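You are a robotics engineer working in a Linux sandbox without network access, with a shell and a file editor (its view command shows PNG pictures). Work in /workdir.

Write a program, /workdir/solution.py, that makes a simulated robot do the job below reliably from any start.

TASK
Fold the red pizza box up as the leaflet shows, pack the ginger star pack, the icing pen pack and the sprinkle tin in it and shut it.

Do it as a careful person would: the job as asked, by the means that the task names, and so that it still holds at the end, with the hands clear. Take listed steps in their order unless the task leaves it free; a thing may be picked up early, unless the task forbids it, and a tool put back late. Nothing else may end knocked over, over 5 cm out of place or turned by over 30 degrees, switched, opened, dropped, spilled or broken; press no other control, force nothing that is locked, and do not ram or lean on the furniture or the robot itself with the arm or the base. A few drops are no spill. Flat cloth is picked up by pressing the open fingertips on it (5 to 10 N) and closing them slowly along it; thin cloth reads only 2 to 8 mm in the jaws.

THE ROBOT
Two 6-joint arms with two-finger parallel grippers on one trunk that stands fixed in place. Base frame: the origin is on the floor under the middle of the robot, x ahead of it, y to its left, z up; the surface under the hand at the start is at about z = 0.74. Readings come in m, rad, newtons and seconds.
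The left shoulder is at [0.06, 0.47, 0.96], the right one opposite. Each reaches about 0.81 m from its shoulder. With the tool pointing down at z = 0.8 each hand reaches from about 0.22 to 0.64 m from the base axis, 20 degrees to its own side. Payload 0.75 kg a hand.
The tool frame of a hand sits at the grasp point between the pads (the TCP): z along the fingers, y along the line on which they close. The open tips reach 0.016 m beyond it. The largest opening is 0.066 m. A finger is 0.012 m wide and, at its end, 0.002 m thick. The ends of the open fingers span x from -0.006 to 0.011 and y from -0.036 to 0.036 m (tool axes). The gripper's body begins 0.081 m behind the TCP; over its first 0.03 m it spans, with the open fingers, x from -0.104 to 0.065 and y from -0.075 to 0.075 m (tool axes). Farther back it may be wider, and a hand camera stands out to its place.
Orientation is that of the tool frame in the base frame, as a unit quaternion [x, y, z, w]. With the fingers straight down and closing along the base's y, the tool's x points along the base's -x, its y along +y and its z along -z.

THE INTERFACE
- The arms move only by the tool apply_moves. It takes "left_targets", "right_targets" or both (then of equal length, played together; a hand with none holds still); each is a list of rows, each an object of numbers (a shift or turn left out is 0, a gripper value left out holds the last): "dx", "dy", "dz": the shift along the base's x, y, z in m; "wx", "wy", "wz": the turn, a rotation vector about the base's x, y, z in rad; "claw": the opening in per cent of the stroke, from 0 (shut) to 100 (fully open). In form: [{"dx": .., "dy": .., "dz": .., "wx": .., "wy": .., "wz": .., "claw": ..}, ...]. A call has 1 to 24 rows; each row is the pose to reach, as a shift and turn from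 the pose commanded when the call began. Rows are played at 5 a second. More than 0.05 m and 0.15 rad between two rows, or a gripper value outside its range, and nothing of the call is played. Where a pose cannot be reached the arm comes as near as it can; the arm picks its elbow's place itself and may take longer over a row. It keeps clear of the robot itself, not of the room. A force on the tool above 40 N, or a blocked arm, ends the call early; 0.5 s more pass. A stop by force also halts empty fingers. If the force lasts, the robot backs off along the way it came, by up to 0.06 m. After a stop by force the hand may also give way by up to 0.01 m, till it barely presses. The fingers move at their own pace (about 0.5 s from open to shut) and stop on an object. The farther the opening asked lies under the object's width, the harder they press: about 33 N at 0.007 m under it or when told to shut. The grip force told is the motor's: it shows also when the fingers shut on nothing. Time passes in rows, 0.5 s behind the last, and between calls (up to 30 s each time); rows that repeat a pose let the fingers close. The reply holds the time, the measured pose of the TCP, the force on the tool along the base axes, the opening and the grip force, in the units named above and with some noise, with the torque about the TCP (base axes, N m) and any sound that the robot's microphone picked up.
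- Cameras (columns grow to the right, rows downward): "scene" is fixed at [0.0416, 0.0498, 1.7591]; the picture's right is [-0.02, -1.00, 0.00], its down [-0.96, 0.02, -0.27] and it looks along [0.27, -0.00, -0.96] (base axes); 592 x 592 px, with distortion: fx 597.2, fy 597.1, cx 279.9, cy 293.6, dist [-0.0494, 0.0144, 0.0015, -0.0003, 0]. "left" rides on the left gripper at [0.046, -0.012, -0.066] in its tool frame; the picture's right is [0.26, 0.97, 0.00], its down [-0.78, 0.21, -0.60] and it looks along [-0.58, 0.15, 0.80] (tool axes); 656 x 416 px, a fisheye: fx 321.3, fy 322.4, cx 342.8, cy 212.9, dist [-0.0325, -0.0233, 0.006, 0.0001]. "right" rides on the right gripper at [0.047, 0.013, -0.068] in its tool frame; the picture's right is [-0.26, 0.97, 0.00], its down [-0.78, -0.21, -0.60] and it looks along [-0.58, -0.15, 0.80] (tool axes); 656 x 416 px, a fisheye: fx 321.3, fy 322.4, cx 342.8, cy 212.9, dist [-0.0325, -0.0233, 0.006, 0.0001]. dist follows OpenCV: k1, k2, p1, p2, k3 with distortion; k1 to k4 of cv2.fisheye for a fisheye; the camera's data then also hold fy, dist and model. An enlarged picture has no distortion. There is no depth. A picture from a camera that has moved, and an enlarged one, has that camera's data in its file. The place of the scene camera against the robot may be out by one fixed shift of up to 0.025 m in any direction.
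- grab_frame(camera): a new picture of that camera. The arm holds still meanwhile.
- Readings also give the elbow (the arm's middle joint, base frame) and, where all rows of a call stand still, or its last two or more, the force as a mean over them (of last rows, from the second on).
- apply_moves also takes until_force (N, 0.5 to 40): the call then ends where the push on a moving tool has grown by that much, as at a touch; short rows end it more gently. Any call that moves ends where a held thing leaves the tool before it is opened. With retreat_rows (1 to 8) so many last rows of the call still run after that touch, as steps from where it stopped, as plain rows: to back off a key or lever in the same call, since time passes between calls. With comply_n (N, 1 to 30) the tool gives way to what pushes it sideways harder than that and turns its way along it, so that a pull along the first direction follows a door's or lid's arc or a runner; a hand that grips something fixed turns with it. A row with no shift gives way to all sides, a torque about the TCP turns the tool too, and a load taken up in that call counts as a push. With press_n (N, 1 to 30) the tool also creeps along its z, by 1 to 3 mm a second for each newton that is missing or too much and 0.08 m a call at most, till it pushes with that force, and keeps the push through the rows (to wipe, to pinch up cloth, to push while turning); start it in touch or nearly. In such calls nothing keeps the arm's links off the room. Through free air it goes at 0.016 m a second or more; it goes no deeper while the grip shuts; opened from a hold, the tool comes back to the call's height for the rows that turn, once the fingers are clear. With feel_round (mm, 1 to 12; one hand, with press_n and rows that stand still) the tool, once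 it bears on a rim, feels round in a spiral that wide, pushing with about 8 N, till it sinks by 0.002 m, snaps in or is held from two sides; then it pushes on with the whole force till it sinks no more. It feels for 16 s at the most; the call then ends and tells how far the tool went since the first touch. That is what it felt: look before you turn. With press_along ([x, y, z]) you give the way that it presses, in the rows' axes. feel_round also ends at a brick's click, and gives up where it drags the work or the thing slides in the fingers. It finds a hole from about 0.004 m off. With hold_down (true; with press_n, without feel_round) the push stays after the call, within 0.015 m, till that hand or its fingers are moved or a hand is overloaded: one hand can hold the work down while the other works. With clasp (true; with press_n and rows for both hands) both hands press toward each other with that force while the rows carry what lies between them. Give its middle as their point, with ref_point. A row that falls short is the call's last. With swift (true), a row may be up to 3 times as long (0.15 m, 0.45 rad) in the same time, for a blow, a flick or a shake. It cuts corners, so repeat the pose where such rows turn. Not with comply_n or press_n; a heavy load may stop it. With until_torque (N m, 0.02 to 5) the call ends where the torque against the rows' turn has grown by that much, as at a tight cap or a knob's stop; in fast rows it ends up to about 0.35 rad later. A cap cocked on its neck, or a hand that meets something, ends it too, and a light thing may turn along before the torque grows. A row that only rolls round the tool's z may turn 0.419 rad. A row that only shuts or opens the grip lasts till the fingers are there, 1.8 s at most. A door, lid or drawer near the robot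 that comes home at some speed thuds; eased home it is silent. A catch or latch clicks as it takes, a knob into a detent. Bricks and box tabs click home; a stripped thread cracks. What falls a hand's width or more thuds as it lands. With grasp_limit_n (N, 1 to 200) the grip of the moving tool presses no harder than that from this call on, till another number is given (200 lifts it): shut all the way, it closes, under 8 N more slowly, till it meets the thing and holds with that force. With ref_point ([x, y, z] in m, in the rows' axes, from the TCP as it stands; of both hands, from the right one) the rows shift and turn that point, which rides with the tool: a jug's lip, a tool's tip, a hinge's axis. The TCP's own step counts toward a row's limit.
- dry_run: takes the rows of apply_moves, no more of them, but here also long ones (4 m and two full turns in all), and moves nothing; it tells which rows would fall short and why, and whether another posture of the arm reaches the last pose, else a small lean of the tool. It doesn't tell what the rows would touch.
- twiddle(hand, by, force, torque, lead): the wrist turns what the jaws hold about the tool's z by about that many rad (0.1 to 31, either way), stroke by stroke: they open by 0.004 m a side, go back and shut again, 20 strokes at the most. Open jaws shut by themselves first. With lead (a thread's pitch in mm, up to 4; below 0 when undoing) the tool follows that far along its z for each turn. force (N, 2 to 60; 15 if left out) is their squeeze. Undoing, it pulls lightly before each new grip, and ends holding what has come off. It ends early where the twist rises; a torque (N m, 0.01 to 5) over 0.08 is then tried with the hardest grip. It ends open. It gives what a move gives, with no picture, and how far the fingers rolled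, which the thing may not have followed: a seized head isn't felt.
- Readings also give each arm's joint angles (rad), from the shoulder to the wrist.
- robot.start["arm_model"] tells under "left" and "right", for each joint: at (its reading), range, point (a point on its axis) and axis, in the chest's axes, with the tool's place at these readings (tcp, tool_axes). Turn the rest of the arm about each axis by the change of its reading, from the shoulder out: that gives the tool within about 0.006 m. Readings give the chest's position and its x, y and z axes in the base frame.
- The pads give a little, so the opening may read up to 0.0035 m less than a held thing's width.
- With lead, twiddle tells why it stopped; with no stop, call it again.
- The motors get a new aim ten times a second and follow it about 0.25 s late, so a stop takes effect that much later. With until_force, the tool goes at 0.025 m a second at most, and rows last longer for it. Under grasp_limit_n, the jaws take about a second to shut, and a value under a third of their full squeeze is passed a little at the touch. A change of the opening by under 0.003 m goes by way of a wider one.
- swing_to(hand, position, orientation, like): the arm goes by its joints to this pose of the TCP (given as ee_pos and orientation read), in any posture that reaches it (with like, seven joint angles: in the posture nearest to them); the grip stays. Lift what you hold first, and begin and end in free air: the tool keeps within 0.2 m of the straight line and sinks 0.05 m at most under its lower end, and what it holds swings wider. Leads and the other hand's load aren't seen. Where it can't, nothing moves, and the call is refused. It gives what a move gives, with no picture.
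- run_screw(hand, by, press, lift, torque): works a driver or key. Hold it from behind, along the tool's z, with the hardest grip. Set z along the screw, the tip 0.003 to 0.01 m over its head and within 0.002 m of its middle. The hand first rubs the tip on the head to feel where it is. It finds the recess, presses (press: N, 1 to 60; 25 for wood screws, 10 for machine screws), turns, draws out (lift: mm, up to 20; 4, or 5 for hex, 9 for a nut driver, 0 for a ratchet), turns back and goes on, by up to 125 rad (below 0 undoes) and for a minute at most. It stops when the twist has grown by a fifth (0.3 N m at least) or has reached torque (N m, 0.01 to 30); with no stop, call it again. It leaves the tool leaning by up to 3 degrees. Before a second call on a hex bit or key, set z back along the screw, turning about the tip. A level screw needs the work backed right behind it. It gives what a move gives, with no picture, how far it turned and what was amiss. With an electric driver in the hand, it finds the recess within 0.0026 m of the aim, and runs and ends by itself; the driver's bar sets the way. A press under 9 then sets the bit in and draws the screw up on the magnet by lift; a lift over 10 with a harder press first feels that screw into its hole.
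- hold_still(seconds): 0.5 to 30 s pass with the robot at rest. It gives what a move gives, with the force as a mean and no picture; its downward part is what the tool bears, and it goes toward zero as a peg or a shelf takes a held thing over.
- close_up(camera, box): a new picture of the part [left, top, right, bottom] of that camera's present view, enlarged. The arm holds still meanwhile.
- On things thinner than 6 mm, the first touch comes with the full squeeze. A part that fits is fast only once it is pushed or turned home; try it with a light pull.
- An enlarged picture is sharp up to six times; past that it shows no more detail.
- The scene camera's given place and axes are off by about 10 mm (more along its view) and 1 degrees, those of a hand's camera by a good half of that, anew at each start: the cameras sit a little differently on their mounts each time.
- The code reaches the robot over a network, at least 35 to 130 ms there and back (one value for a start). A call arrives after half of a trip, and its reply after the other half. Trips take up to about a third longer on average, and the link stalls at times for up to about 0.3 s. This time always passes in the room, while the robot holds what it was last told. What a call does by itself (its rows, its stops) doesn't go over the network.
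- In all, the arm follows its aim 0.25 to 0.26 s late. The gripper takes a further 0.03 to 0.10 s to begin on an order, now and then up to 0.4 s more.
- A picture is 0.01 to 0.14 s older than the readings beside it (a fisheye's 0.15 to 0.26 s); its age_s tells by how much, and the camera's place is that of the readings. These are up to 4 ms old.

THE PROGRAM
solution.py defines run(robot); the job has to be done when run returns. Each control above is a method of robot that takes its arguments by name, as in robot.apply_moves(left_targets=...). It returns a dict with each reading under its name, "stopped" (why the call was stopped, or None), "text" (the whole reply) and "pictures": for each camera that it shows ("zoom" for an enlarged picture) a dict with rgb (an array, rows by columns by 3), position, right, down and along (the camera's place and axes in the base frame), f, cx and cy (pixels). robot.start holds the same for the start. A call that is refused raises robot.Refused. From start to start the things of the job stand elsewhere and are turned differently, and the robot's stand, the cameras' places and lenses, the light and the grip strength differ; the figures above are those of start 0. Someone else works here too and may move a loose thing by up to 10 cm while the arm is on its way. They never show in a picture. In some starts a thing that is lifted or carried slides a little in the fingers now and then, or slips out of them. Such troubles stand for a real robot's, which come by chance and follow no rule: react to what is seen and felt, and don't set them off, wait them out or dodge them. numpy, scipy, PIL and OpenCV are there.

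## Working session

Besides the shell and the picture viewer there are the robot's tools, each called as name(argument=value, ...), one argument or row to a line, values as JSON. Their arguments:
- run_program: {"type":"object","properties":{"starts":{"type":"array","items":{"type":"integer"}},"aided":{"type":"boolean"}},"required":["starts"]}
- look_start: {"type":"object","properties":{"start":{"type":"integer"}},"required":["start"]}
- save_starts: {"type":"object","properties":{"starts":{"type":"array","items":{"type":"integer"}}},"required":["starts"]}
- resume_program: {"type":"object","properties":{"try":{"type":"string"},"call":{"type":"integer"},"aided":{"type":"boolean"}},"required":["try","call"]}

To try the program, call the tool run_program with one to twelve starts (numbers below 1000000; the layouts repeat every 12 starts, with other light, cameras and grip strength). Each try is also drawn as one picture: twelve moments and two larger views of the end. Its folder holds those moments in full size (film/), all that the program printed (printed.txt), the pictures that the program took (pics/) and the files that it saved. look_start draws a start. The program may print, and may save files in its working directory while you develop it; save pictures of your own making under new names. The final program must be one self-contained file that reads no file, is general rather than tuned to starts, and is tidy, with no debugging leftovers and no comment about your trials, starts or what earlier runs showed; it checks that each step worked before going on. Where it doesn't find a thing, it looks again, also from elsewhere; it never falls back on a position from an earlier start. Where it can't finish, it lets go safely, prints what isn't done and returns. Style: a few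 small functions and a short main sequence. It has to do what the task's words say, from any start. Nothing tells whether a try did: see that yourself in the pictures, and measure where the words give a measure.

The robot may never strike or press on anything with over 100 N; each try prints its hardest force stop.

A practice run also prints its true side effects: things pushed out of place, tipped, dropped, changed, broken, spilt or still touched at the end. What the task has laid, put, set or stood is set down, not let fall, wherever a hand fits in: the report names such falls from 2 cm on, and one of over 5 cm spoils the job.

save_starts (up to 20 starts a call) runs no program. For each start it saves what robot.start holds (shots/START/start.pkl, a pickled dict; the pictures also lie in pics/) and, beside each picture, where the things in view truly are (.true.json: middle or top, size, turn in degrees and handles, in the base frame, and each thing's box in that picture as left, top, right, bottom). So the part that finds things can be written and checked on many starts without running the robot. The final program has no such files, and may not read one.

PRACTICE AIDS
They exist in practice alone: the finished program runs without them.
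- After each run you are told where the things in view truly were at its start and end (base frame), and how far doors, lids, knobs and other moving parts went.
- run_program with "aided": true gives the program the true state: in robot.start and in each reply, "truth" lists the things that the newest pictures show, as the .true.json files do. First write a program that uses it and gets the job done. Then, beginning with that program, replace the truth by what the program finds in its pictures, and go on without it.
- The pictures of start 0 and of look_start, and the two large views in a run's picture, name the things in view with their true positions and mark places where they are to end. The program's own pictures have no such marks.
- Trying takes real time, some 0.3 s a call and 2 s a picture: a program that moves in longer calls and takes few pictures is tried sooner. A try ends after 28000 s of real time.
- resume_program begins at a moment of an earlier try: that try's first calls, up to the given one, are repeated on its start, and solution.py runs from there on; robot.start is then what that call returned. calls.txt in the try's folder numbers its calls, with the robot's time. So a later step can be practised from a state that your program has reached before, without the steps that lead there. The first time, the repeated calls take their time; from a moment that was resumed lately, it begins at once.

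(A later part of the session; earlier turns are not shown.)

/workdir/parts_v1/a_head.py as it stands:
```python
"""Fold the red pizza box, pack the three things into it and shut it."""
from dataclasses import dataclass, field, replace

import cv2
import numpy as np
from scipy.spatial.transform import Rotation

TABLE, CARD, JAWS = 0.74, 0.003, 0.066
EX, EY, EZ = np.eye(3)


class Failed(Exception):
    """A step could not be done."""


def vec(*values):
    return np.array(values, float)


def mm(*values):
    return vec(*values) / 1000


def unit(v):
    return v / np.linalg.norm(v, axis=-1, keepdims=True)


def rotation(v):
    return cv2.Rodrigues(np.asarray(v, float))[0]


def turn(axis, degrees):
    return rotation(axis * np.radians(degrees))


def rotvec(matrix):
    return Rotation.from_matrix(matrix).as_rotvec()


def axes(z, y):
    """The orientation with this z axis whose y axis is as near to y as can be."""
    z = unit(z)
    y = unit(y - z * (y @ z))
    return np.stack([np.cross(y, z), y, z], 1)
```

```bash
cd /workdir; cat parts/g_pair*; cat parts/j_bench*; cat parts/z_run*
```

```text
# ---------------------------------------------------------------- folding with two hands

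ABOVE_WALLS = TABLE + 0.085
FINGER = np.array([mm(x, y, -h) for h in range(0, 60, 3) for x in (-4.8 - 0.35 * h, 4.8 + 0.21 * h)
                   for y in (0.09 * h, 1.5 + 0.41 * h)])


def swept(aims):
    return np.vstack([aim.hull(LATTICE) for aim in aims])


def hold_down(arm, points, avoid):
    """Press the box down at one of the points that the table bears, keeping clear of the points to avoid."""
    options = ((arm, [Aim(point, tool, 0)]) for point in points if arm.table.depth(point) > 0.015
               for tool in arm.stances(point, (0, 15, 30, 45)))
    aim, = choose(options, avoid=avoid)[1]
    aim = aim.shifted(EZ * 0.0048 * abs(aim.tool[2, 0]))
    arm.travel(aim.shifted(EZ * 0.008), ABOVE_WALLS, 0.002)
    pressed = replace(aim, push=-EZ * 15)
    arm.move(aim, pressed) and arm.move(replace(pressed, rows=3), press=15, hold_down=True)


def let_go(arm):
    arm.move(arm.aim.shifted(EZ * 0.01, push=EZ * 0, rows=2), arm.aim.shifted(EZ * 0.05, push=EZ * 0, rows=1))


def touch(box, name, angle, place, tool, finger=0, gap=0.0, force=0, **more):
    """One fingertip, or both shut, against the outside of a side or an ear that is folded to this angle."""
    spin, shift = box.bent({name: angle}).frames()[name]
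    flesh = np.vstack([FINGER * vec(1, f, 1) for f in (1, -1) if f != -finger]) @ tool.T @ spin
    depth = flesh[np.abs(place[0] + flesh[:, 0]) < 0.134, 2].max() + CARD / 2
    return Aim(shift + spin @ (place - EZ * depth), tool, gap, finger, force * spin[:, 2], **more)


def side_strokes(arm, box, name, target):
    """The ways to push a raised side over and down: the arm, the aims there and the aims back."""
    s, rest = name[1], box.angles[name]
    angles = np.linspace(rest - 14, target, 8)
    for y in (25, 0, -45):
        for tool in arm.stances(box.at(81 * s, y), (0, 15)):
            aims = [touch(box, name, angle, mm(126 * s, y, 0), tool, force=force, rows=3)
                    for angle, force in zip(angles, np.interp(angles, (rest, 130, 160), (0, 6, 11)))]
            yield arm, aims, [replace(aim, push=aim.push / 2, rows=2) for aim, angle in zip(aims, angles) if angle > 92][::-1]


def ear_strokes(arm, box, name, target, leans):
    """The ways to turn an ear in. The outer finger pushes it low down, so that the side stays up; then the
    inner finger takes over and squeezes it toward the side."""
    _, s, e = name
    angles = np.linspace(box.angles[name] - 14 if box.angles[name] > 30 else -58, 115, 12)
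    box = box.bent({("side", s): max(box.angles["side", s], 84)})
    for lean in leans:
        for outer in (1, -1):
            tool = axes(box.way(0, -e * np.tan(np.radians(lean)), -1), box.way(outer * s, 0))
            aims = [touch(box, name, angle, mm(x * s, 125 * e, 0), tool, outer, gap, rows=2)
                    for angle, x, gap in zip(angles, np.linspace(95, 101, 12), np.interp(angles, (-58, 20), (JAWS, 0.036)))]
            aims.append(replace(aims[-1], gap=0, rows=4))
            aims.append(touch(box, name, 85, mm(101 * s, 125 * e, 0), tool, outer, rows=3))
            for angle in np.linspace(85, target, 9):
                aim = touch(box, name, angle, mm(101 * s, 125 * e, 0), tool, -outer, rows=2)
                spare = np.interp(angle, (105, 130), (0.018, 0))
                aims.append(replace(aim, gap=min(0.083 + spare - (aim.point - box.at(0, 0)) @ box.way(s, 0), JAWS)))
            aims[14].rows = 6
            yield arm, aims, aims[-1:14:-1] + [aims[14].shifted(box.way(0, 0.008 * e))]


def stroke(box, *strokes):
    """Make the most comfortable of the strokes while the other hand holds the box."""
    arm, there, back = choose(*strokes)
    holds = [(0, -60), (0, -110), (0, -200)]
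    if arm.side < 0:
        holds = [(0, 60), (0, 115), (0, 170), (45, 125), (70, 125), (20, 35), (-10, 10)]
    hold_down(arm.other, [box.at(x, y, 3) for x, y in holds], np.vstack([box.rims(), swept(there[::2])]))
    if arm.travel(there[0], ABOVE_WALLS, 0.002):
        if arm.move(*there[1:], there[-1]) and there[-1].push.any() and arm.insist(there[-1], 26):
            arm.move(replace(arm.aim, rows=48))
        NOTE("swept")
        arm.move(*back)
    let_go(arm)
    let_go(arm.other)


def press_side(arms, box, name):
    stroke(box, side_strokes(arms[0], box, name, 150))


def turn_ear(arms, box, name):
    stroke(box, *(ear_strokes(arms[name[2] > 0], box, name, 164, leans) for leans in ((15, 25, 35), (45,))))


class Chain:
    """A row of panels that one hand moves while the other holds the floor. Points in the row's middle plane
    are complex numbers: outward from its first crease, and up. For more reach, the fingers slant across the row."""

    def __init__(self, box, names, finger, slant=0):
        panel = PANELS[names[0]]
        self.box, self.names, self.finger, self.slant = box, names, finger, box.way(slant, 0)
        self.lengths = vec(*(np.ptp(PANELS[name].corners[:, 1]) for name in names))
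        self.origin = box.at(0, panel.pivot[1] * 1000, CARD * 500)
        self.out, self.angles = box.way(*np.cross(EZ, panel.axis)), vec(*(box.angles.get(name, 0) for name in names))

    def face(self, angles, short=0.0):
        """The point on the outside of the last panel, this far short of its end."""
        ways = np.exp(1j * np.radians(np.cumsum(angles)))
        return ways @ self.lengths[:len(ways)] - ways[-1] * (short + 0.5j * CARD)

    def aim(self, point, lean, gap=JAWS, outer=False, **more):
        """The inner or the outer fingertip at this point, with the fingers pointing inward by the lean."""
        cos, sin = np.cos(np.radians(lean)), np.sin(np.radians(lean))
        tool = axes(self.slant - sin * self.out - cos * EZ, self.finger * (sin * EZ - cos * self.out))
        return Aim(self.origin + self.out * point.real + EZ * point.imag, tool, gap,
                   -self.finger if outer else self.finger, **more)

    def scoop(self, angles, under):
        """The outer finger this far under the end of the row."""
        tip = self.face(angles) - under * np.exp(1j * np.radians(max(sum(angles), 40)))
        return complex(tip.real, max(tip.imag, 0.005))

    def raising(self, upright, folded, slack=0.0):
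        """The aims that scoop the row up to the first set of angles and push it on to the second.
        Its end may lie off its place by the slack."""
        angles = np.vstack([np.linspace(self.angles, upright, 22), np.linspace(upright, folded, 9)])
        tips = [self.scoop(a, 0.018 + slack) for a in angles]
        low = 1j * max(tips[0].imag - slack, 0.005)
        return [self.aim(self.face(self.angles).real + 0.009 + slack + low, 30, outer=True),
                self.aim(tips[0].real + low, 45, outer=True, rows=5)] + [self.aim(tip, 45, outer=True) for tip in tips]

    def span(self, inner, outer, **more):
        """The inner and the outer fingertip at these points."""
        return self.aim(inner, -np.degrees(np.angle(outer - inner)), abs(outer - inner), **more)

    def hand_over(self, tip):
        """The inner fingertip takes the outer one's place, and that goes over the corner and behind the first panel."""
        behind = complex(0.002, 0.043)
        gap, lean = min(abs(behind - tip) + 0.012, JAWS), -np.degrees(np.angle(behind - tip))
        return [self.aim(tip, 45, 0, outer=True, rows=6), self.aim(tip, lean - 32, 0, rows=5),
                self.aim(tip, lean - 32, gap, rows=8), self.aim(tip, lean, gap, rows=6), self.span(tip, behind, rows=3)]

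    def space(self, *poses):
        return np.vstack([self.box.bent(dict(zip(self.names, angles))).rims() for angles in poses])


def choose_chain(arm, box, names, path, avoid=NOWHERE):
    """The chain in whose grasp the arm follows the path most comfortably, and the aims of that path."""
    def options(slant):
        for finger in (1, -1):
            chain = Chain(box, names, finger, slant)
            aims = path(chain)
            yield arm, aims[::1 + len(aims) // 25], chain, aims

    return choose(*map(options, (0, 0.25, 0.5)), avoid=avoid)[2:]


FRONT, LID = ("front", "top", "inner"), ("back", "lid")
# Stages of the roll: the top's and the inner wall's angle, the fingertip's mm from the wall's end, its force.
CREASE = [(50, 9, 20, 6), (51, 9, 28, 8), (55, 9, 35, 11), (66, 11, 35, 14), (78, 12, 35, 17), *[(94, 13, 35, 19)] * 7,
          (70, 5, 35, 8), (45, 5, 35, 0), (45, 5, 20, 0)]
ROLL = [(55, 8, 20, 7), (70, 11, 20, 8), (82, 13, 20, 8), (92, 14, 20, 8), (92, 24, 19, 7), (92, 36, 19, 6),
        (90, 48, 18, 6), (90, 62, 17, 4), (90, 76, 17, 3), (90, 90, 17, 1)]


def rolling(chain, stages):
    """The aims that fold the top and the inner wall down, with the outer finger behind the front wall."""
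    aims = []
    for top, inner, short, force in stages:
        tip, push = chain.face([91, top, inner], short / 1000), -EZ * force - chain.out * (2 if force else 7)
        aims.append(chain.span(tip, complex(0.001, min(0.043, tip.imag)), squeeze=0.002, rows=3, push=push))
    return aims


def front_path(chain):
    """The aims that raise the front wall, get the outer finger behind it and roll the inner wall over the ears.
    The narrow top is creased first, by a push close to it."""
    if chain.angles[1:].sum() > 70:
        angles = np.linspace(chain.angles[0] - 18, 91, 6)
        return [chain.aim(chain.face([angle], 0.01), 45, outer=True, rows=3) for angle in angles] + rolling(chain, ROLL)
    hooked = np.maximum([91, 48, 10], chain.angles)
    aims = chain.raising(np.maximum([91, 7, 6], chain.angles), hooked) + chain.hand_over(chain.face(hooked, 0.02))
    return aims[:-14] + [replace(aim, push=-chain.out * 3 - EZ * 4) for aim in aims[-14:]] + rolling(chain, CREASE + ROLL)


def squeeze_home(arm, chain, aim):
    """Squeeze the two walls together, rocking the hand till the tabs have got past the floor.
    Then slide the fingers down, which draws the tabs into their slots."""
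    def rocking(squeeze, push):
        aims = [Aim(aim.tip(), turn(np.cross(EZ, chain.out), lean) @ aim.tool, aim.gap, 0, -EZ * push, squeeze, 4)
                for lean in (0, 12, -12, 0)]
        return [rocked for rocked in aims if arm.comfort(rocked) > -0.5]

    going = arm.move(replace(aim, squeeze=0.009, rows=4))
    NOTE("squeezed")
    for _ in range(3):
        if going and 0.0135 < arm.gap() < 0.026:
            going = arm.move(*rocking(0.009, 0))
            NOTE("rocked")
    for push in 14, 24:
        if going and arm.gap() < 0.0135 and not arm.clicks:
            going = arm.move(*rocking(0.005, push))
            NOTE("slid")


def roll_front(arms, box):
    """Roll the front wall over the ears. If it lies flat, the box is tilted so that a finger gets under it."""
    flat = Chain(box, FRONT, 1).face([box.angles.get(name, 0) for name in FRONT]).imag < 0.008
    arm, (chain, aims) = arms[1], choose_chain(arms[1], box.bent(dict(zip(FRONT, (6, 3, 3))) if flat else {}), FRONT, front_path)
    going = arm.travel(aims[0], ABOVE_WALLS + 0.04 * (not flat))
    if flat:
        carry_box([arm.other], box, box.pose, lambda: arm.move(aims[1]))
    avoid = np.vstack([swept(aims[-43::3]), chain.space((90, 0, 0), (90, 45, 0), (90, 90, 0))])
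    hold_down(arm.other, [box.at(0, y, 3) for y in (-20, -45)], avoid)
    if going and arm.move(*aims[1:]):
        NOTE("front")
        squeeze_home(arm, chain, aims[-1])
    arm.move(Aim(arm.now().point, arm.aim.tool, min(max(arm.gap() + 0.006, 0.02), JAWS), push=arm.aim.push / 2, rows=3))
    NOTE("opened")
    let_go(arm)
    let_go(arm.other)


def seat_tabs(arms, box):
    """Press on the rolled wall's top, so that its tabs go into the slots."""
    tools = [axes(box.way(0, -lean, -1), box.way(s, 0)) for lean in (0, 0.3) for s in (1, -1)]
    points = [point for point in (box.at(x, 82, 56) for x in (0, 20, 40)) if arms[1].table.depth(point) > 0]
    arm, (aim,) = choose((arms[1], [Aim(point, tool, 0.05)]) for point in points for tool in tools)
    if arm.travel(aim.shifted(EZ * 0.012), ABOVE_WALLS, 0.002):
        arm.move(aim, replace(aim, push=-EZ * 22, rows=5), replace(aim, push=-EZ * 22, rows=30))
        NOTE("pressed")
    let_go(arm)


def lid_lift(box, finger, lean):
    """The aims that raise the flat lid by its flap."""
    states = np.linspace((box.angles.get("back", 0), box.angles["flap"]), (56, box.angles["flap"] - 14), 16)
    frames = [box.bent({"back": back, "flap": flap}).frames()["flap"] for back, flap in states]
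    return [Aim(shift + spin @ mm(0, -327, 0), axes(spin @ vec(lean, 1, 0), finger * spin[:, 2]), CARD, squeeze=0.003)
            for spin, shift in frames]


def lid_push(chain):
    """The aims that raise the lid by its end and then slide down its outside, till the upper finger holds it
    ajar and the lower one backs the back wall. The wings pass only over an upright wall, so a lid whose
    crease has been bent before is left alone till the wall is up."""
    upright, gap, behind = [92, 8], 0.051, complex(0.002, 0.043)
    aims = [chain.aim(chain.face(upright, 0.1) + 0.07, 83, gap, True)]
    if chain.angles.sum() < 95:
        aims = chain.raising([92, 0], upright, 0.012) + [chain.aim(chain.face(upright, 0.03), 85, outer=True)]
    aims.append(chain.aim(chain.face(upright, 0.1), 83, gap, True, rows=8))
    if chain.angles.sum() < 50:
        aims += [chain.aim(chain.face(upright, 0.05), 46, gap, rows=6),
                 chain.aim(chain.face([91, 25], 0.117), 46, gap, push=-EZ * 4 - chain.out * 3, rows=10)]
    else:
        aims += [chain.aim(behind + 0.02 - 0.005j, 68, gap, True, rows=12),
                 chain.aim(behind - 0.002j, 66, gap, True, push=-chain.out * 4, rows=8)]
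    return aims + [chain.span(chain.face([91, 50], 0.121), behind, push=-EZ * 6 - chain.out * 4, rows=10)]


def lid_tuck(chain):
    """The aims that come down astride the lid's front corner, steer the flap in and press the lid shut."""
    aims = [chain.aim(chain.face([90, lid], 0.02), -4, 0.044, True, rows=5) for lid in (28, 42, 56)]
    chain = Chain(chain.box, chain.names, chain.finger)
    aims.append(chain.aim(chain.face([90, 57, 100], 0.015), -24, 0.036, push=chain.out * 2, rows=5))
    aims += [chain.aim(chain.face([90, lid, flap], 0.015), -45, 0.031, push=chain.out * force, rows=3)
             for lid, flap, force in ((60, 114, 5), (66, 115, 6), (72, 113, 5), (78, 106, 3))]
    return aims + [chain.aim(chain.face([90, 79], 0.018), 0, 0.026, True, rows=9),
                   chain.aim(chain.face([90, 90], 0.018), 0, 0.026, True, push=-EZ * 8, rows=6)]


def steer_in(arm, aims, inward):
    """Steer the flap into the box. If it lands on the front wall, go back and take it lower and farther in."""
    for extra in (0, 0.004, 0.008):
        way = aims[:3] + [aim.shifted((inward - EZ / 2) * extra) for aim in aims[3:]]
        if arm.move(*way[1:], way[-1]) and arm.now().point[2] < way[-1].tip()[2] + 0.007:
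            NOTE("tucked")
            return True
        NOTE("blocked")
        arm.move(*(replace(aim, push=EZ * 0, rows=2) for aim in way[-2::-1]))
    return False


def hold_front(arms, box):
    """Hold the box by its front wall, clear of the lid's way. Returns the lid's chain and its aims."""
    chain, aims = choose_chain(arms[0], box, LID, lid_push)
    avoid = np.vstack([swept(aims[-3:]), chain.space((90, 30), (90, 45), (90, 55))])
    hold_down(arms[1], [box.at(x, 83, 56) for x in (0, 20, 40, 60)], avoid)
    return chain, aims


def lift_lid(arms, box):
    """Bend the lid up by its flap, so that it stays clear of the table."""
    hold_front(arms, box)
    arm, aims = choose((arms[0], lid_lift(box, finger, lean)) for lean in (0, 0.25, 0.5) for finger in (1, -1))
    if arm.travel(replace(aims[0], gap=0.03, squeeze=0), ABOVE_WALLS) and arm.move(replace(aims[0], rows=4), *aims):
        NOTE("lifted")
        arm.move(replace(aims[-1], rows=24), *aims[:6:-1])
    arm.move(replace(arm.aim, gap=0.03, squeeze=0, rows=3))
    let_go(arm)
    let_go(arm.other)


def close_lid(arms, box):
    """One hand brings the lid over, the other tucks its flap in and holds it shut while its creases settle."""
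    (arm, holder), (chain, aims) = arms, hold_front(arms, box)
    going = arm.travel(aims[0], TABLE + 0.07 + chain.face(chain.angles).imag, 0.003) and arm.move(*aims[1:])
    NOTE("ajar")
    holder.move(holder.aim.shifted(EZ * 0.004, push=EZ * 0, rows=2), holder.aim.shifted(box.way(0, 0.07, 0.03), push=EZ * 0))
    aims = choose_chain(holder, box, LID + ("flap",), lid_tuck, swept([arm.aim]))[1]
    going = going and holder.travel(aims[0], TABLE + 0.21, 0.002) and steer_in(holder, aims[:-2], chain.out) \
        and holder.move(*aims[-2:])
    NOTE("shut")
    arm.move(*(arm.aim.shifted(box.way(0, -back, up), push=EZ * 0) for back, up in ((0.02, 0.02), (0.08, 0.1))))
    holder.move(replace(holder.aim, rows=100 if going else 1))
    holder.move(holder.aim.shifted(EZ * 0.02, push=EZ * 0, rows=8))
    let_go(holder)


# ---------------------------------------------------------------- the job

SIDES, WINGS = [("side", -1), ("side", 1)], [("wing", 1), ("wing", -1)]
EARS = [("ear", s, e) for e in (-1, 1) for s in (1, -1)]
# Where the hands work best on the box (x, y), and how far in from the table's edge its middle has to lie.
SIDE_STATIONS, PRESS_STATION = [(0.39, -0.14, 0.1), (0.412, -0.14, 0.1)], (0.405, -0.125, 0.07)
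FRONT_STATION, LID_STATION = (0.395, -0.04, 0.05), (0.4, 0.06, 0.06)


class Bench:
    """The two arms, right and left, the table, and the box and the things yet to pack as they were seen last."""

    def __init__(self, robot):
        self.arms = right, left = Arm(robot, "right"), Arm(robot, "left")
        right.other, left.other = left, right
        self.table, self.box, self.things = None, None, things()

    def prepare(self):
        """Find the flat box and calibrate both arms on it, till their cameras agree on where it is."""
        right, left = self.arms
        for _ in range(3):
            left.park()
            self.box, views = survey(right)
            if calibrate(right, self.box, views, 0.006):
                right.park()
                more = survey(left)[1]
                if calibrate(left, self.box, more, 1e-5) and self.see() > 0.8:
                    return self.chart(views + more)
            right.error, left.error = np.zeros((2, 18))
            right.restart()
            left.restart()
        raise Failed("the arms could not be calibrated")

    def chart(self, views):
        self.table = self.arms[0].table = self.arms[1].table = Table(views, self.box)
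        for thing in self.things:
            thing.guess(views)

    def obstacles(self, but=None):
        """The corners of the things that lie outside the box."""
        return [thing.corners(thing.pose) for thing in self.things
                if thing is not but and thing.pose is not None and self.box.ground(thing.pose) == TABLE]

    def nearer_arm(self, thing):
        return self.arms[thing.pose is None or bool(thing.pose[1] > 0.03)]

    def angle(self, *names):
        return sum(self.box.angles.get(name, 0) for name in names)

    def see(self, *loose):
        """Look at the box with both hands' cameras, from other places too if need be; the loose creases may
        be at any angle. Returns the share of its edges that were found."""
        found, tall = [], "lid" in loose or self.angle("back") > 25
        for shift in (0, 0, 0), (-50, 0, 50), (40, 0, 30):
            for arm in sorted(self.arms, key=lambda arm: np.linalg.norm(arm.aim.point - self.box.at(0, 0))):
                aim = outlook(arm, self.box, shift, tall)
                if not (arm.watching and np.linalg.norm(arm.aim.point - aim.point) < 0.035):
                    arm.visit([aim], TABLE + 0.24 if tall else ABOVE_WALLS, 0.05)
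                arm.watching = True
            views = [arm.look() for arm in self.arms]
            for off in [(0, 0, 0)] if not found else product((-0.05, 0.05), (-0.06, 0.06), (-0.15, 0.15)):
                found.append(fit_box(views, search_box(views, Box(self.box.pose + off, self.box.angles), loose)))
            box, share = max(found, key=lambda f: f[1])
            SEEN(self, views, loose, box, share)
            if share > 0.62:
                break
        self.box = box
        return share

    def watch(self, *loose):
        if self.see(*loose) < 0.4:
            raise Failed("the box is not to be seen where and as it should be")

    def bring(self, station, slack=0.025):
        """Move the box as near to the station as there is room, unless it is about there. While flat it is not turned."""
        for _ in range(4):
            walled, yaw = max(map(self.angle, SIDES)) > 70, self.box.pose[2]
            wish = vec(*station[:2], 0) + (0 if walled else vec(max(-0.1 * np.sin(yaw), 0), 0, yaw))
            goal = self.table.place(self.box, wish, station[2], self.obstacles(), walled)
            off = max(np.linalg.norm(self.box.at(0, y) - Box(goal).at(0, y)) for y in (0, -200))
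            depths = self.table.depth(np.array([goal, self.box.pose]))
            if off < slack and (depths.min() > 0.07 or np.ptp(depths) < 0.009):
                return
            NOTE(("goal", *goal))
            (carry_box if walled else drag_box)(self.arms, self.box, goal)
            self.box.pose = goal
            self.watch()

    def fold(self, name, stroke, station, wanted, least, tries):
        """Repeat a stroke till the crease stays at the wanted angle."""
        before = -90
        for _ in range(tries):
            if self.angle(name) >= wanted:
                break
            self.bring(station, 0.028 if self.angle(name) > before + 2 else 0.012)
            before = self.angle(name)
            with suppress(Failed):
                stroke(self.arms, self.box, name)
            self.watch(name)
        if self.angle(name) < least:
            raise Failed(f"the {name if isinstance(name, str) else name[0]} stays at {self.angle(name):.0f} degrees")


def clear_way(bench):
    """Set aside the things that lie where both hands will work on the box."""
    places = [bench.table.place(bench.box, vec(x, y, 0), depth, [], True) for x, y, depth in (PRESS_STATION, FRONT_STATION)]
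    needed = [Box(places[0], bench.box.angles).corners(), Box(places[1], {SIDES[1]: 40}).corners()]
    for thing in 3 * bench.things:
        if thing.pose is not None and room(thing.corners(thing.pose), *needed) < 0.015:
            arm = bench.nearer_arm(thing)
            find(arm, bench.box, thing)
            if room(thing.corners(thing.pose), *needed) < 0.015:
                others = [other for other in bench.things if other is not thing and other.pose is not None]
                taken = [*needed, bench.box.corners(), *bench.table.fixtures, *bench.obstacles(thing),
                         *(other.corners(pulled(arm, other)) for other in others)]
                move_thing(arm, bench.box, thing, islice(free_spots(arm, thing, taken), 10))
                find(arm, bench.box, thing)


def fold_sides(bench):
    """Raise the sides before the right arm, or before the left if the table is turned that way, then press them."""
    mirror = vec(1, -1 if bench.table.inward[1] > 0.3 else 1, 1)
    for name, station in zip(SIDES, SIDE_STATIONS):
        bench.box.angles.update({("ear", name[1], e): 0 for e in (1, -1)})
        bench.fold(name, raise_flap, station * mirror, 76, 60, 22)
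    clear_way(bench)
    for name in SIDES:
        bench.box.angles.update({("ear", name[1], e): -20 for e in (1, -1)})
        bench.fold(name, press_side, PRESS_STATION, 87.5, 78, 2)


def fold_ears(bench):
    for name in EARS:
        bench.fold(name, turn_ear, FRONT_STATION, 80, 72, 4)


def fold_front(bench):
    """Roll the front wall till it stays upright, and press it till its tabs have clicked."""
    for _ in range(6):
        bench.bring(FRONT_STATION, 0.015)
        roll_front(bench.arms, bench.box)
        bench.watch(*FRONT)
        if bench.angle("front") > 80:
            seat_tabs(bench.arms, bench.box)
            bench.watch(*FRONT)
        if bench.angle("front") > 80:
            bench.box.angles.update(top=88, inner=92)
            if any(arm.clicks for arm in bench.arms):
                return
    if bench.angle("front") <= 80:
        raise Failed("the front wall does not lock")


def fold_lid_flaps(bench):
    for name in WINGS:
        bench.fold(name, raise_flap, LID_STATION, 80, 70, 22)
        bench.fold(name, raise_flap, LID_STATION, 88.5, 82, 3)
    for name in WINGS:
        bench.fold(name, raise_flap, LID_STATION, 88, 82, 2)
    bench.fold("flap", raise_flap, LID_STATION, 68, 58, 16)


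def pack(bench, thing):
    """Move the thing till it is seen lying in its row. A pack is set down behind it, where the fingers have room."""
    arm = bench.nearer_arm(thing)
    for attempt in range(10):
        bench.watch()
        bench.bring(LID_STATION if arm.side > 0 else PRESS_STATION, 0.015)
        box = bench.box
        find(arm, box, thing)
        x, y = box.plan(thing.corners(thing.pose)).T
        NOTE(("lies", *np.round([x.min(), x.max(), y.min(), y.max()])))
        behind, ahead = vec(thing.row - y.min(), y.max() - thing.row) - 500 * thing.size[1]
        if np.abs(x).max() < 74 and max(behind, ahead) < 5 + attempt / 3:
            return
        if np.abs(x).max() < 74 and ahead < 5 and y.min() > -52 and not thing.round():
            nudge(arm, box, thing)
        else:
            move_thing(arm, box, thing, [vec(*box.at(0, thing.row - (0 if thing.round() else 20))[:2], box.pose[2])])
    raise Failed(f"the {thing.name} does not lie in the box")


def pack_things(bench):
    while bench.things:
        pack(bench, bench.things[0])
        bench.things.pop(0)


def shut_lid(bench):
    for _ in range(7):
        bench.bring(LID_STATION)
        (lift_lid if bench.angle(*LID) < 7 else close_lid)(bench.arms, bench.box)
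        bench.watch(*LID)
        if bench.angle("back") > 84 and bench.angle(*LID) > 173:
            return
    raise Failed("the lid does not stay shut")


def run(robot):
    bench = Bench(robot)
    steps = [(Bench.prepare, "finding the box"), (fold_sides, "the sides"), (fold_ears, "the ears"),
             (fold_front, "the front wall"), (fold_lid_flaps, "the lid's wings and flap"),
             (pack_things, "packing"), (shut_lid, "shutting the lid")]
    try:
        while steps:
            steps[0][0](bench)
            steps.pop(0)
        print("The box is folded, packed and shut.")
    except Failed as reason:
        print(f"Stopped, because {reason}. Not done: {', '.join(name for _, name in steps)}.")
    for arm in bench.arms:
        arm.move(replace(arm.aim, gap=min(arm.gap() + 0.01, JAWS), squeeze=0, push=EZ * 0, rows=3))
        arm.park(TABLE + 0.2)
```

```bash
cd /workdir; cat parts/a_head.py parts/b_arm.py parts/c_box.py
```

```text
"""Fold the red pizza box, pack the three things into it and shut it."""
import re
from contextlib import suppress
from dataclasses import dataclass, field, replace
from itertools import cycle, islice, product

import cv2
import numpy as np
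from scipy.spatial.transform import Rotation

TABLE, CARD, JAWS = 0.74, 0.003, 0.066
EX, EY, EZ = np.eye(3)
NOWHERE = np.zeros((0, 3))


class Failed(Exception):
    """A step could not be done."""


def vec(*values):
    return np.array(values, float)


def mm(*values):
    return vec(*values) / 1000


def unit(v):
    return v / np.linalg.norm(v, axis=-1, keepdims=True)


def rotation(v):
    return cv2.Rodrigues(np.asarray(v, float))[0]


def turn(axis, degrees):
    return rotation(axis * np.radians(degrees))


def rotvec(matrix):
    return Rotation.from_matrix(matrix).as_rotvec()


def axes(z, y):
    """The orientation with this z axis whose y axis is as near to y as can be."""
    z = unit(z)
    y = unit(y - z * (y @ z))
    return np.stack([np.cross(y, z), y, z], 1)


# ---------------------------------------------------------------- the arms

UPPER_ARM, FOREARM, HAND = vec(0.05955, 0, 0.3), 0.3, 0.2
JOINT_LOW, JOINT_HIGH = vec(-2.0, -1.2, 0.5, -2.4, 0.2, -3.0), vec(2.0, 1.17, 2.8, 2.4, 2.1, 3.0)
JOINT_SLACK = vec(5.3, 11, 8.5, 3, 3, 4.7) / 1000
JOINT_STIFFNESS = vec(100, 240, 240, 30, 70, 15)
TIP, GAZE = mm(3.7, 0, 17), vec(-0.4, 0, 0.92)
BODY = np.array([[(-25, -78, -111), (25, 78, -81)], [(-110, -27, -130), (25, 27, -81)], [(25, -35, -111), (68, 35, -60)],
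                 [(-35, -35, -240), (35, 35, -111)], [(-25, -27, -81), (25, 27, -50)], [(-13, -15, -50), (16, 15, -18)]]) / 1000
CORNERS = np.mgrid[:2, :2, :2].reshape(3, -1).T
LATTICE = np.mgrid[:4, :4, :4].reshape(3, -1).T / 3


def forward(q):
    """TCP, tool axes and joint axes (points, directions), from the shoulder."""
    base = rotation(EZ * q[0])
    elbow = base @ rotation(EY * q[1]) @ UPPER_ARM
    fore = base @ rotation(EY * (q[1] + q[2]))
    wrist = elbow + FOREARM * fore[:, 2]
    rolled = fore @ rotation(EZ * q[3])
    tool = rolled @ rotation(EY * q[4]) @ rotation(EZ * q[5])
    points = np.array([EZ * 0, EZ * 0, elbow, wrist, wrist, wrist])
    directions = np.array([EZ, base[:, 1], base[:, 1], fore[:, 2], rolled[:, 1], tool[:, 2]])
    return wrist + HAND * tool[:, 2], tool, points, directions


def inverse(tcp, tool):
    """Joint angles for a TCP pose given from the shoulder, or None."""
    wrist, upper = tcp - HAND * tool[:, 2], np.linalg.norm(UPPER_ARM)
    cosine = (wrist @ wrist - upper ** 2 - FOREARM ** 2) / (2 * upper * FOREARM)
    if abs(cosine) >= 1:
        return None
    bend, crook = np.arccos(cosine), np.arctan2(UPPER_ARM[0], UPPER_ARM[2])
    swing = np.arctan2(wrist[1], wrist[0])
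    lift = np.arctan2(np.hypot(*wrist[:2]), wrist[2]) - np.arctan2(FOREARM * np.sin(bend), upper + FOREARM * cosine)
    rest = (rotation(EZ * swing) @ rotation(EY * (lift + bend))).T @ tool
    return vec(swing, lift - crook, bend + crook, np.arctan2(rest[1, 2], rest[0, 2]),
               np.arccos(np.clip(rest[2, 2], -1, 1)), np.arctan2(rest[2, 1], -rest[2, 0]))


@dataclass
class Aim:
    """A pose of the hand: `point` is the fingertip on the tool's +y or -y side (finger = 1, -1)
    or the middle between the tips (0), and `push` is the force to exert there."""
    point: np.ndarray
    tool: np.ndarray
    gap: float = JAWS
    finger: int = 0
    push: np.ndarray = field(default_factory=lambda: np.zeros(3))
    squeeze: float = 0.0
    rows: int = 1

    def tip(self, finger=0):
        return self.point + self.tool[:, 1] * (finger - self.finger) * self.gap / 2

    def blocks(self):
        """The hand without its fingertips, as blocks along the tool's axes from the middle between the tips."""
        blocks = BODY - TIP
        blocks[-2:, :, 1] += vec(-0.5, 0.5) * self.gap
        return blocks

    def hull(self, spread=CORNERS):
        low, high = self.blocks()[:, :, None].transpose(1, 0, 2, 3)
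        return self.tip() + (low + (high - low) * spread).reshape(-1, 3) @ self.tool.T

    def distance(self, points):
        low, high = self.blocks()[:, :, None].transpose(1, 0, 2, 3)
        local = (points - self.tip()) @ self.tool
        return np.maximum(low - local, local - high).max(-1).min(initial=1)

    def shifted(self, by, **changes):
        return replace(self, point=self.point + by, **changes)


def between(start, end):
    """The aims, one a row, that lead from one aim to another. The jaws go in steps of over 3 mm."""
    point, twist = start.tip(end.finger), rotvec(end.tool @ start.tool.T)
    need = max(np.linalg.norm(end.point - point) / 0.025, np.linalg.norm(twist) / 0.09)
    rows = max(end.rows, int(np.ceil(need + np.linalg.norm(end.push - start.push) / 12)))
    steps = max(int(abs(end.gap - end.squeeze - start.gap + start.squeeze) / 0.0033), 1)
    times = np.arange(1, rows + 1) / rows
    return [Aim(point + (end.point - point) * t, rotation(twist * t) @ start.tool,
                start.gap + (end.gap - start.gap) * jaws, end.finger, start.push + (end.push - start.push) * t,
                start.squeeze + (end.squeeze - start.squeeze) * jaws)
            for t, jaws in zip(times, np.round(times * steps) / steps)]


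class Arm:
    """One arm with its camera. `error` holds the joints' offsets and the shifts and turns of
    the shoulder and of the camera's mount."""

    def __init__(self, robot, name):
        self.robot, self.name, self.side = robot, name, 1 if name == "left" else -1
        self.shoulder = vec(0.06, 0.47 * self.side, 0.96)
        self.error, self.mask, self.table = np.zeros(18), None, None
        self.other, self.watching, self.clicks = None, False, 0
        self.reading, picture = robot.start, robot.start["pictures"][name]
        tcp, tool = self.read_pose()
        self.mount = tool.T @ (picture["position"] - tcp), tool.T @ picture_axes(picture)
        self.restart()

    def read_pose(self):
        return vec(*self.reading[self.name + "_ee_pos"]), \
            Rotation.from_quat(self.reading[self.name + "_orientation"]).as_matrix()

    def read_joints(self):
        tcp, tool = self.read_pose()
        q = inverse(tcp - self.shoulder, tool)
        if q is None:
            q = vec(*self.reading[self.name + "_joint angles"])[[0, 1, 3, 4, 5, 6]]
            q[[0, 3, 5]] *= -self.side
        return q

    def gap(self):
        return self.reading[self.name + "_grip_width"]

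    def grip(self):
        return self.reading[self.name + "_gripper_force"]

    def true_pose(self, q, error=None):
        error = self.error if error is None else error
        tcp, tool = forward(q + error[:6])[:2]
        lean = rotation(error[9:12])
        return self.shoulder + error[6:9] + lean @ tcp, lean @ tool

    def camera(self, q, error=None):
        error = self.error if error is None else error
        tcp, tool = self.true_pose(q, error)
        return tcp + tool @ (self.mount[0] + error[12:15]), tool @ rotation(error[15:]) @ self.mount[1]

    def now(self):
        tcp, tool = self.true_pose(self.read_joints())
        return Aim(tcp + tool @ TIP, tool, min(self.gap(), JAWS))

    def joints(self, aim):
        """The joint readings at which the hand truly is at this aim, or None."""
        back = rotation(-self.error[9:12])
        q = inverse(back @ (aim.tip() - aim.tool @ TIP - self.shoulder - self.error[6:9]), back @ aim.tool)
        return None if q is None else q - self.error[:6]

    def comfort(self, *aims, avoid=NOWHERE, floor=-9):
        """How well the aims keep off the joints' ends, the table, the robot's plate and the points
        to avoid (1 is ample). The reckoning ends once it is below `floor`."""
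        worst, last = 1.2, None
        for aim in aims:
            q = self.joints(aim)
            if q is None or last is not None and np.abs(q - last).max() > 2:
                return -9
            worst, last = min(worst, np.min([q - JOINT_LOW, JOINT_HIGH - q]) / 0.3), q
        for aim in aims:
            if worst < floor:
                break
            hull = aim.hull()
            gaps = [np.min(hull[:, 2]) - TABLE, np.maximum(hull[:, 0] - 0.19, hull[:, 2] - 0.84).min(), aim.distance(avoid)]
            worst = min(worst, min(gaps) / 0.015)
        return worst

    def restart(self):
        """Take the measured pose as the aim, as the robot does after a stop."""
        self.aim, self.q, self.lead = self.now(), self.read_joints(), np.zeros(6)
        self.command = self.command_for(self.aim)

    def command_for(self, aim):
        """The pose to command: ahead of the joints by their friction and their give under weight and push."""
        tcp, _, points, directions = forward(self.q)
        torque = np.cross(directions, aim.point - self.shoulder - points) @ aim.push
        for place, weight, joints in ((points[2], 7.5, 2), (points[3], 5.8, 3), (tcp, 1.4, 6)):
            torque[:joints] += weight * np.cross(directions, place - points)[:joints, 2]
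        tcp, tool = forward(self.q + self.lead + torque / JOINT_STIFFNESS)[:2]
        return tcp + self.shoulder, tool

    def advance(self, aim):
        q = self.joints(aim)
        if q is None:
            raise Failed(f"the {self.name} arm cannot reach {aim.point.round(3)}")
        self.lead = np.clip(self.lead + 6 * (q - self.q), -JOINT_SLACK, JOINT_SLACK)
        self.aim, self.q = aim, q
        self.command = self.command_for(aim)

    def move(self, *aims, press=0, **options):
        """Pass through the aims, pressing down with this force. False if the robot stopped on the way
        for another reason than that something slid from the jaws."""
        if press:
            options.update(press_n=press, press_along=[0, 0, -1])
        path = [step for start, end in zip((self.aim,) + aims, aims) for step in between(start, end)]
        while path:
            rows, (start, start_tool) = [], self.command
            for aim in path[:24]:
                self.advance(aim)
                (tcp, tool), claw = self.command, np.clip(100 * (aim.gap - aim.squeeze) / JAWS, 0, 100)
                values = [*(tcp - start), *rotvec(tool @ start_tool.T), claw]
                rows.append(dict(zip(("dx", "dy", "dz", "wx", "wy", "wz", "claw"), map(float, values))))
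            try:
                self.reading = self.robot.apply_moves(**{self.name + "_targets": rows}, **options)
            except self.robot.Refused:
                self.reading = self.robot.hold_still(seconds=0.5)
                self.restart()
                return False
            self.clicks += str(self.reading.get("heard")).count("click")
            slip = re.search(r"row (\d+).*left the tool", self.reading["stopped"] or "")
            if slip: NOTE(("slip", slip[1], len(rows)))
            if self.reading["stopped"] or any("out of reach" in key for key in self.reading):
                self.restart()
                if not slip:
                    return False
            path = path[int(slip[1]) if slip else 24:]
            if slip and path:
                path = between(self.aim, path[0]) + path[1:]
        return True

    def settle(self, aim, tolerance=0.001):
        """Go to an aim in free air and trim away what the soft joints leave over. False if something is in the way."""
        trimmed = np.zeros(6)
        for _ in range(5):
            if not self.move(aim):
                return False
            miss, off = np.clip(self.q - self.read_joints(), -0.04, 0.04), np.linalg.norm(self.now().point - aim.tip())
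            self.trim(aim, miss)
            trimmed += miss
            if off < tolerance and np.abs(miss).max() < 6 * tolerance:
                break
            self.lead = np.where(np.abs(miss) > 0.001, np.sign(miss) * JOINT_SLACK, self.lead)
        if off > tolerance + 0.003:
            self.trim(aim, -np.clip(trimmed, -0.06, 0.06))
        return off <= tolerance + 0.003

    def trim(self, aim, miss):
        self.q = self.q - miss
        self.command = self.command_for(aim)

    def insist(self, aim, most):
        """Push harder, up to this force, till the hand has got to the aim."""
        way, force = unit(aim.push), np.linalg.norm(aim.push)
        while self.move(replace(aim, push=way * force, rows=3)):
            lag = (aim.tip() - self.now().point) @ way
            NOTE("insist %.0f" % force)
            if lag < 0.0015 or force >= most:
                return True
            force = min(force + np.clip(1200 * lag, 2, 6), most)
        return False

    def make_room(self, aim):
        """Park the other hand if it watches from too near to this aim."""
        if self.other.watching and self.other.aim.distance(aim.hull(LATTICE)) < 0.1:
            self.other.park()

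    def travel(self, aim, height, tolerance=0.001):
        """Go to the aim by the joints, with the whole hand at least at this height on the way."""
        def raised(a):
            lowest = min(a.hull()[:, 2].min(), a.tip(1)[2], a.tip(-1)[2])
            lifted = a.shifted(EZ * max(height - lowest, 0), push=EZ * 0, rows=1)
            drawn = (lifted.shifted((self.shoulder - a.point) * vec(1, 1, 0) * part) for part in np.arange(0, 0.3, 0.015))
            return next((b for b in drawn if self.joints(b) is not None), lifted)

        self.watching = False
        self.make_room(aim)
        start, end = raised(self.aim), raised(aim)
        first, last = self.joints(start), self.joints(end)
        if first is None or last is None:
            raise Failed(f"the {self.name} arm finds no way to {aim.point.round(3)}")
        count, way = int(np.abs(last - first).max() / 0.15) + 1, [start]
        for t in np.arange(1, count) / count:
            tcp, tool = self.true_pose(first + (last - first) * t)
            way.append(raised(replace(end, point=tcp + tool @ TIP, tool=tool, finger=0)))
        return self.move(*way, end) and self.settle(aim, tolerance)

    def visit(self, aims, height, tolerance):
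        """Travel to the first of the aims that is in easy reach."""
        aim = next((aim for aim in aims if self.comfort(aim) > 0.3), None)
        return aim is not None and self.travel(aim, height, tolerance)

    def park(self, height=TABLE + 0.15):
        aim = Aim(vec(0.3, 0.4 * self.side, 0.98), axes(-EZ, EY))
        if np.linalg.norm(self.aim.tip() - aim.point) > 0.02:
            self.travel(aim, height, 0.05)

    def stances(self, target, leans):
        """Orientations of the tool that lean away from the shoulder by these angles, the least first."""
        out = unit((target - self.shoulder) * vec(1, 1, 0))
        for lean in leans:
            for heading in (0, -45, 45) if lean else (0,):
                pointing = turn(turn(EZ, heading) @ np.cross(out, EZ), lean) @ -EZ
                yield from (axes(pointing, turn(EZ, roll) @ out) for roll in range(0, 360, 45))

    def gaze(self, eye, target, jaws):
        """The aim that has the camera at the eye and the target just beyond the fingertips."""
        tool = axes(target - eye, jaws) @ axes(GAZE, EY).T
        return Aim(eye + tool @ (TIP - self.mount[0]), tool)

    def look(self):
        """A new view. The joints creep at rest, so their angles are taken from the picture's own data."""
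        picture = self.robot.grab_frame(camera=self.name)["pictures"][self.name]
        tool = picture_axes(picture) @ self.mount[1].T
        q = inverse(picture["position"] - tool @ self.mount[0] - self.shoulder, tool)
        return View(picture, self, self.read_joints() if q is None else q)


def choose(*groups, avoid=NOWHERE):
    """The first of the options (arm, aims, ...) that is quite comfortable, or else the best.
    A later group of options counts only if all before it are cramped."""
    best, most = None, -0.5
    for group in groups:
        for option in group if most < 0.4 else ():
            comfort = option[0].comfort(*option[1], avoid=avoid, floor=most)
            if comfort > most + 0.05:
                best, most = option, comfort
            if most >= 0.8:
                break
    NOTE(("c", round(most, 1)))
    if best is None:
        raise Failed("the hands cannot get there")
    return best

# ---------------------------------------------------------------- the box
# Blank coordinates in mm: x across the box, y toward its front wall, the origin in the middle of its floor.

class Panel:
    """A convex piece of card that turns about a crease of its parent."""

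    def __init__(self, parent, corners, pivot=(0, 0), axis=(0, 0)):
        self.parent, self.pivot, self.axis = parent, mm(*pivot, 0), vec(*axis, 0)
        self.corners = np.array([mm(x, y, 0) for x, y in corners])
        sides = np.roll(self.corners, -1, 0) - self.corners
        outward = unit(np.cross(sides, EZ))
        outward *= np.sign(outward[0] @ (self.corners[0] - self.corners.mean(0)))
        self.planes = np.vstack([EZ, -EZ, outward])
        self.offsets = np.r_[CARD / 2, CARD / 2, (outward * self.corners).sum(1)]
        rim = [(corner + side * (i + 0.5) / count, out) for corner, side, out in zip(self.corners, sides, outward)
               for count in [int(np.linalg.norm(side) / 0.004)] for i in range(count)]
        self.rim, self.rim_normals = np.array(rim).transpose(1, 0, 2)
        self.outline = (self.corners[:, None] + sides[:, None] * np.arange(4)[:, None] / 4).reshape(-1, 3)

    def covers(self, points):
        return (points @ self.planes.T < self.offsets).all(1)

    def mark_cuts(self, panels):
        """Tell the cut rims, which are brown, from the creases, which are red like the faces."""
        self.cut = ~np.any([panel.covers(self.rim + self.rim_normals * 0.0004) for panel in panels], 0)
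        self.red = (self.rim_normals @ self.planes.T > 0.999).T @ (self.cut - 0.5) <= 0


def cut_blank():
    def across(*half):
        return list(half) + [(-x, y) for x, y in half[::-1]]

    panels = {
        "floor": Panel(None, across((81.5, 86.6), (81.5, -86.5))),
        "front": Panel("floor", across((83, 139.5), (83, 94), (81.5, 86.6)), (0, 86.6), (1, 0)),
        "top": Panel("front", across((78.6, 146.6), (79, 139.5)), (0, 139.5), (1, 0)),
        "inner": Panel("top", across((75.2, 196.3), (78.6, 146.6)), (0, 146.6), (1, 0)),
        "back": Panel("floor", across((81.5, -86.5), (81.5, -139.5)), (0, -86.5), (-1, 0)),
        "lid": Panel("back", across((77.3, -139.5), (77.3, -302.7)), (0, -139.5), (-1, 0)),
        "flap": Panel("lid", across((72, -302.7), (60, -347)), (0, -302.7), (-1, 0))}
    for s in (1, -1):
        def own(*corners):
            return [(s * x, y) for x, y in corners]

        side = ("side", s)
        panels[side] = Panel("floor", own((81.5, 83.2), (134.7, 83.2), (134.7, -83.2), (81.5, -83.2)),
                             (81.5 * s, 0), (0, -s))
        for e in (1, -1):
            ear = own((84.3, 83.2 * e), (84.3, 142.3 * e), (122.5, 142.3 * e), (132.8, 122 * e), (132.8, 83.2 * e))
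            panels["ear", s, e] = Panel(side, ear, (0, 83.2 * e), (e, 0))
        wing = own((77.3, -146.5), (85, -148.5), (94.5, -155), (101.5, -162.5), (112, -178.5), (121.3, -195),
                   (121.3, -277.5), (77.3, -296))
        panels["wing", s] = Panel("lid", wing, (77.3 * s, 0), (0, -s))
        panels["tab", s] = Panel("inner", own((27, 196.3), (30, 199.6), (60.7, 199.6), (63.3, 196.3)))
    for panel in panels.values():
        panel.mark_cuts(panels.values())
    return panels


PANELS = cut_blank()


@dataclass
class Box:
    """Where the floor lies (x, y, yaw) and how far each crease is folded (degrees)."""
    pose: np.ndarray
    angles: dict = field(default_factory=dict)

    def frames(self):
        """For each panel, the turn and shift from blank coordinates to the base frame."""
        out = {"floor": (rotation(EZ * self.pose[2]), vec(*self.pose[:2], TABLE + CARD / 2))}
        for name, panel in list(PANELS.items())[1:]:
            spin, shift = out[panel.parent]
            fold = turn(panel.axis, self.angles.get(name, 0))
            out[name] = spin @ fold, shift + spin @ (panel.pivot - fold @ panel.pivot)
        return out

    def bent(self, angles):
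        return Box(self.pose, {**self.angles, **angles})

    def corners(self):
        return np.vstack([PANELS[name].corners @ spin.T + shift for name, (spin, shift) in self.frames().items()])

    def rims(self):
        """Points on the rims of the panels that stand up from the table."""
        points = np.vstack([PANELS[name].rim[::3] @ spin.T + shift for name, (spin, shift) in self.frames().items()])
        return points[points[:, 2] > TABLE + 0.01]

    def way(self, x, y, z=0):
        return rotation(EZ * self.pose[2]) @ vec(x, y, z)

    def at(self, x, y, z=0):
        """The point x, y mm from the floor's middle and z mm over the table."""
        return vec(*self.pose[:2], TABLE) + self.way(x, y, z) / 1000

    def plan(self, points):
        """The blank coordinates (x, y) of points of the base frame."""
        return 1000 * (points[..., :2] - self.pose[:2]) @ rotation(EZ * self.pose[2])[:2, :2]

    def ground(self, point):
        """The height of the table or the box's floor under the point."""
        return TABLE + CARD * (np.abs(self.plan(point)).max() < 85)


def cast(frames, eye, points):
    """For the rays from the eye through the points: the first panel met (-1 for none) and whether on a red face."""
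    nearest, which, face = np.full(len(points), np.inf), np.full(len(points), -1), np.zeros(len(points), bool)
    for index, (name, panel) in enumerate(PANELS.items()):
        spin, shift = frames[name]
        planes = panel.planes @ spin.T
        rate = (points - eye) @ planes.T + 1e-12
        reach = (panel.offsets - planes @ (eye - shift)) / rate
        entries = np.where(rate < 0, reach, -np.inf)
        entry = entries.max(1)
        hit = (entry < np.where(rate > 0, reach, np.inf).min(1)) & (entry > 0) & (entry < nearest)
        nearest[hit], which[hit], face[hit] = entry[hit], index, panel.red[entries.argmax(1)[hit]]
    return which, face
```

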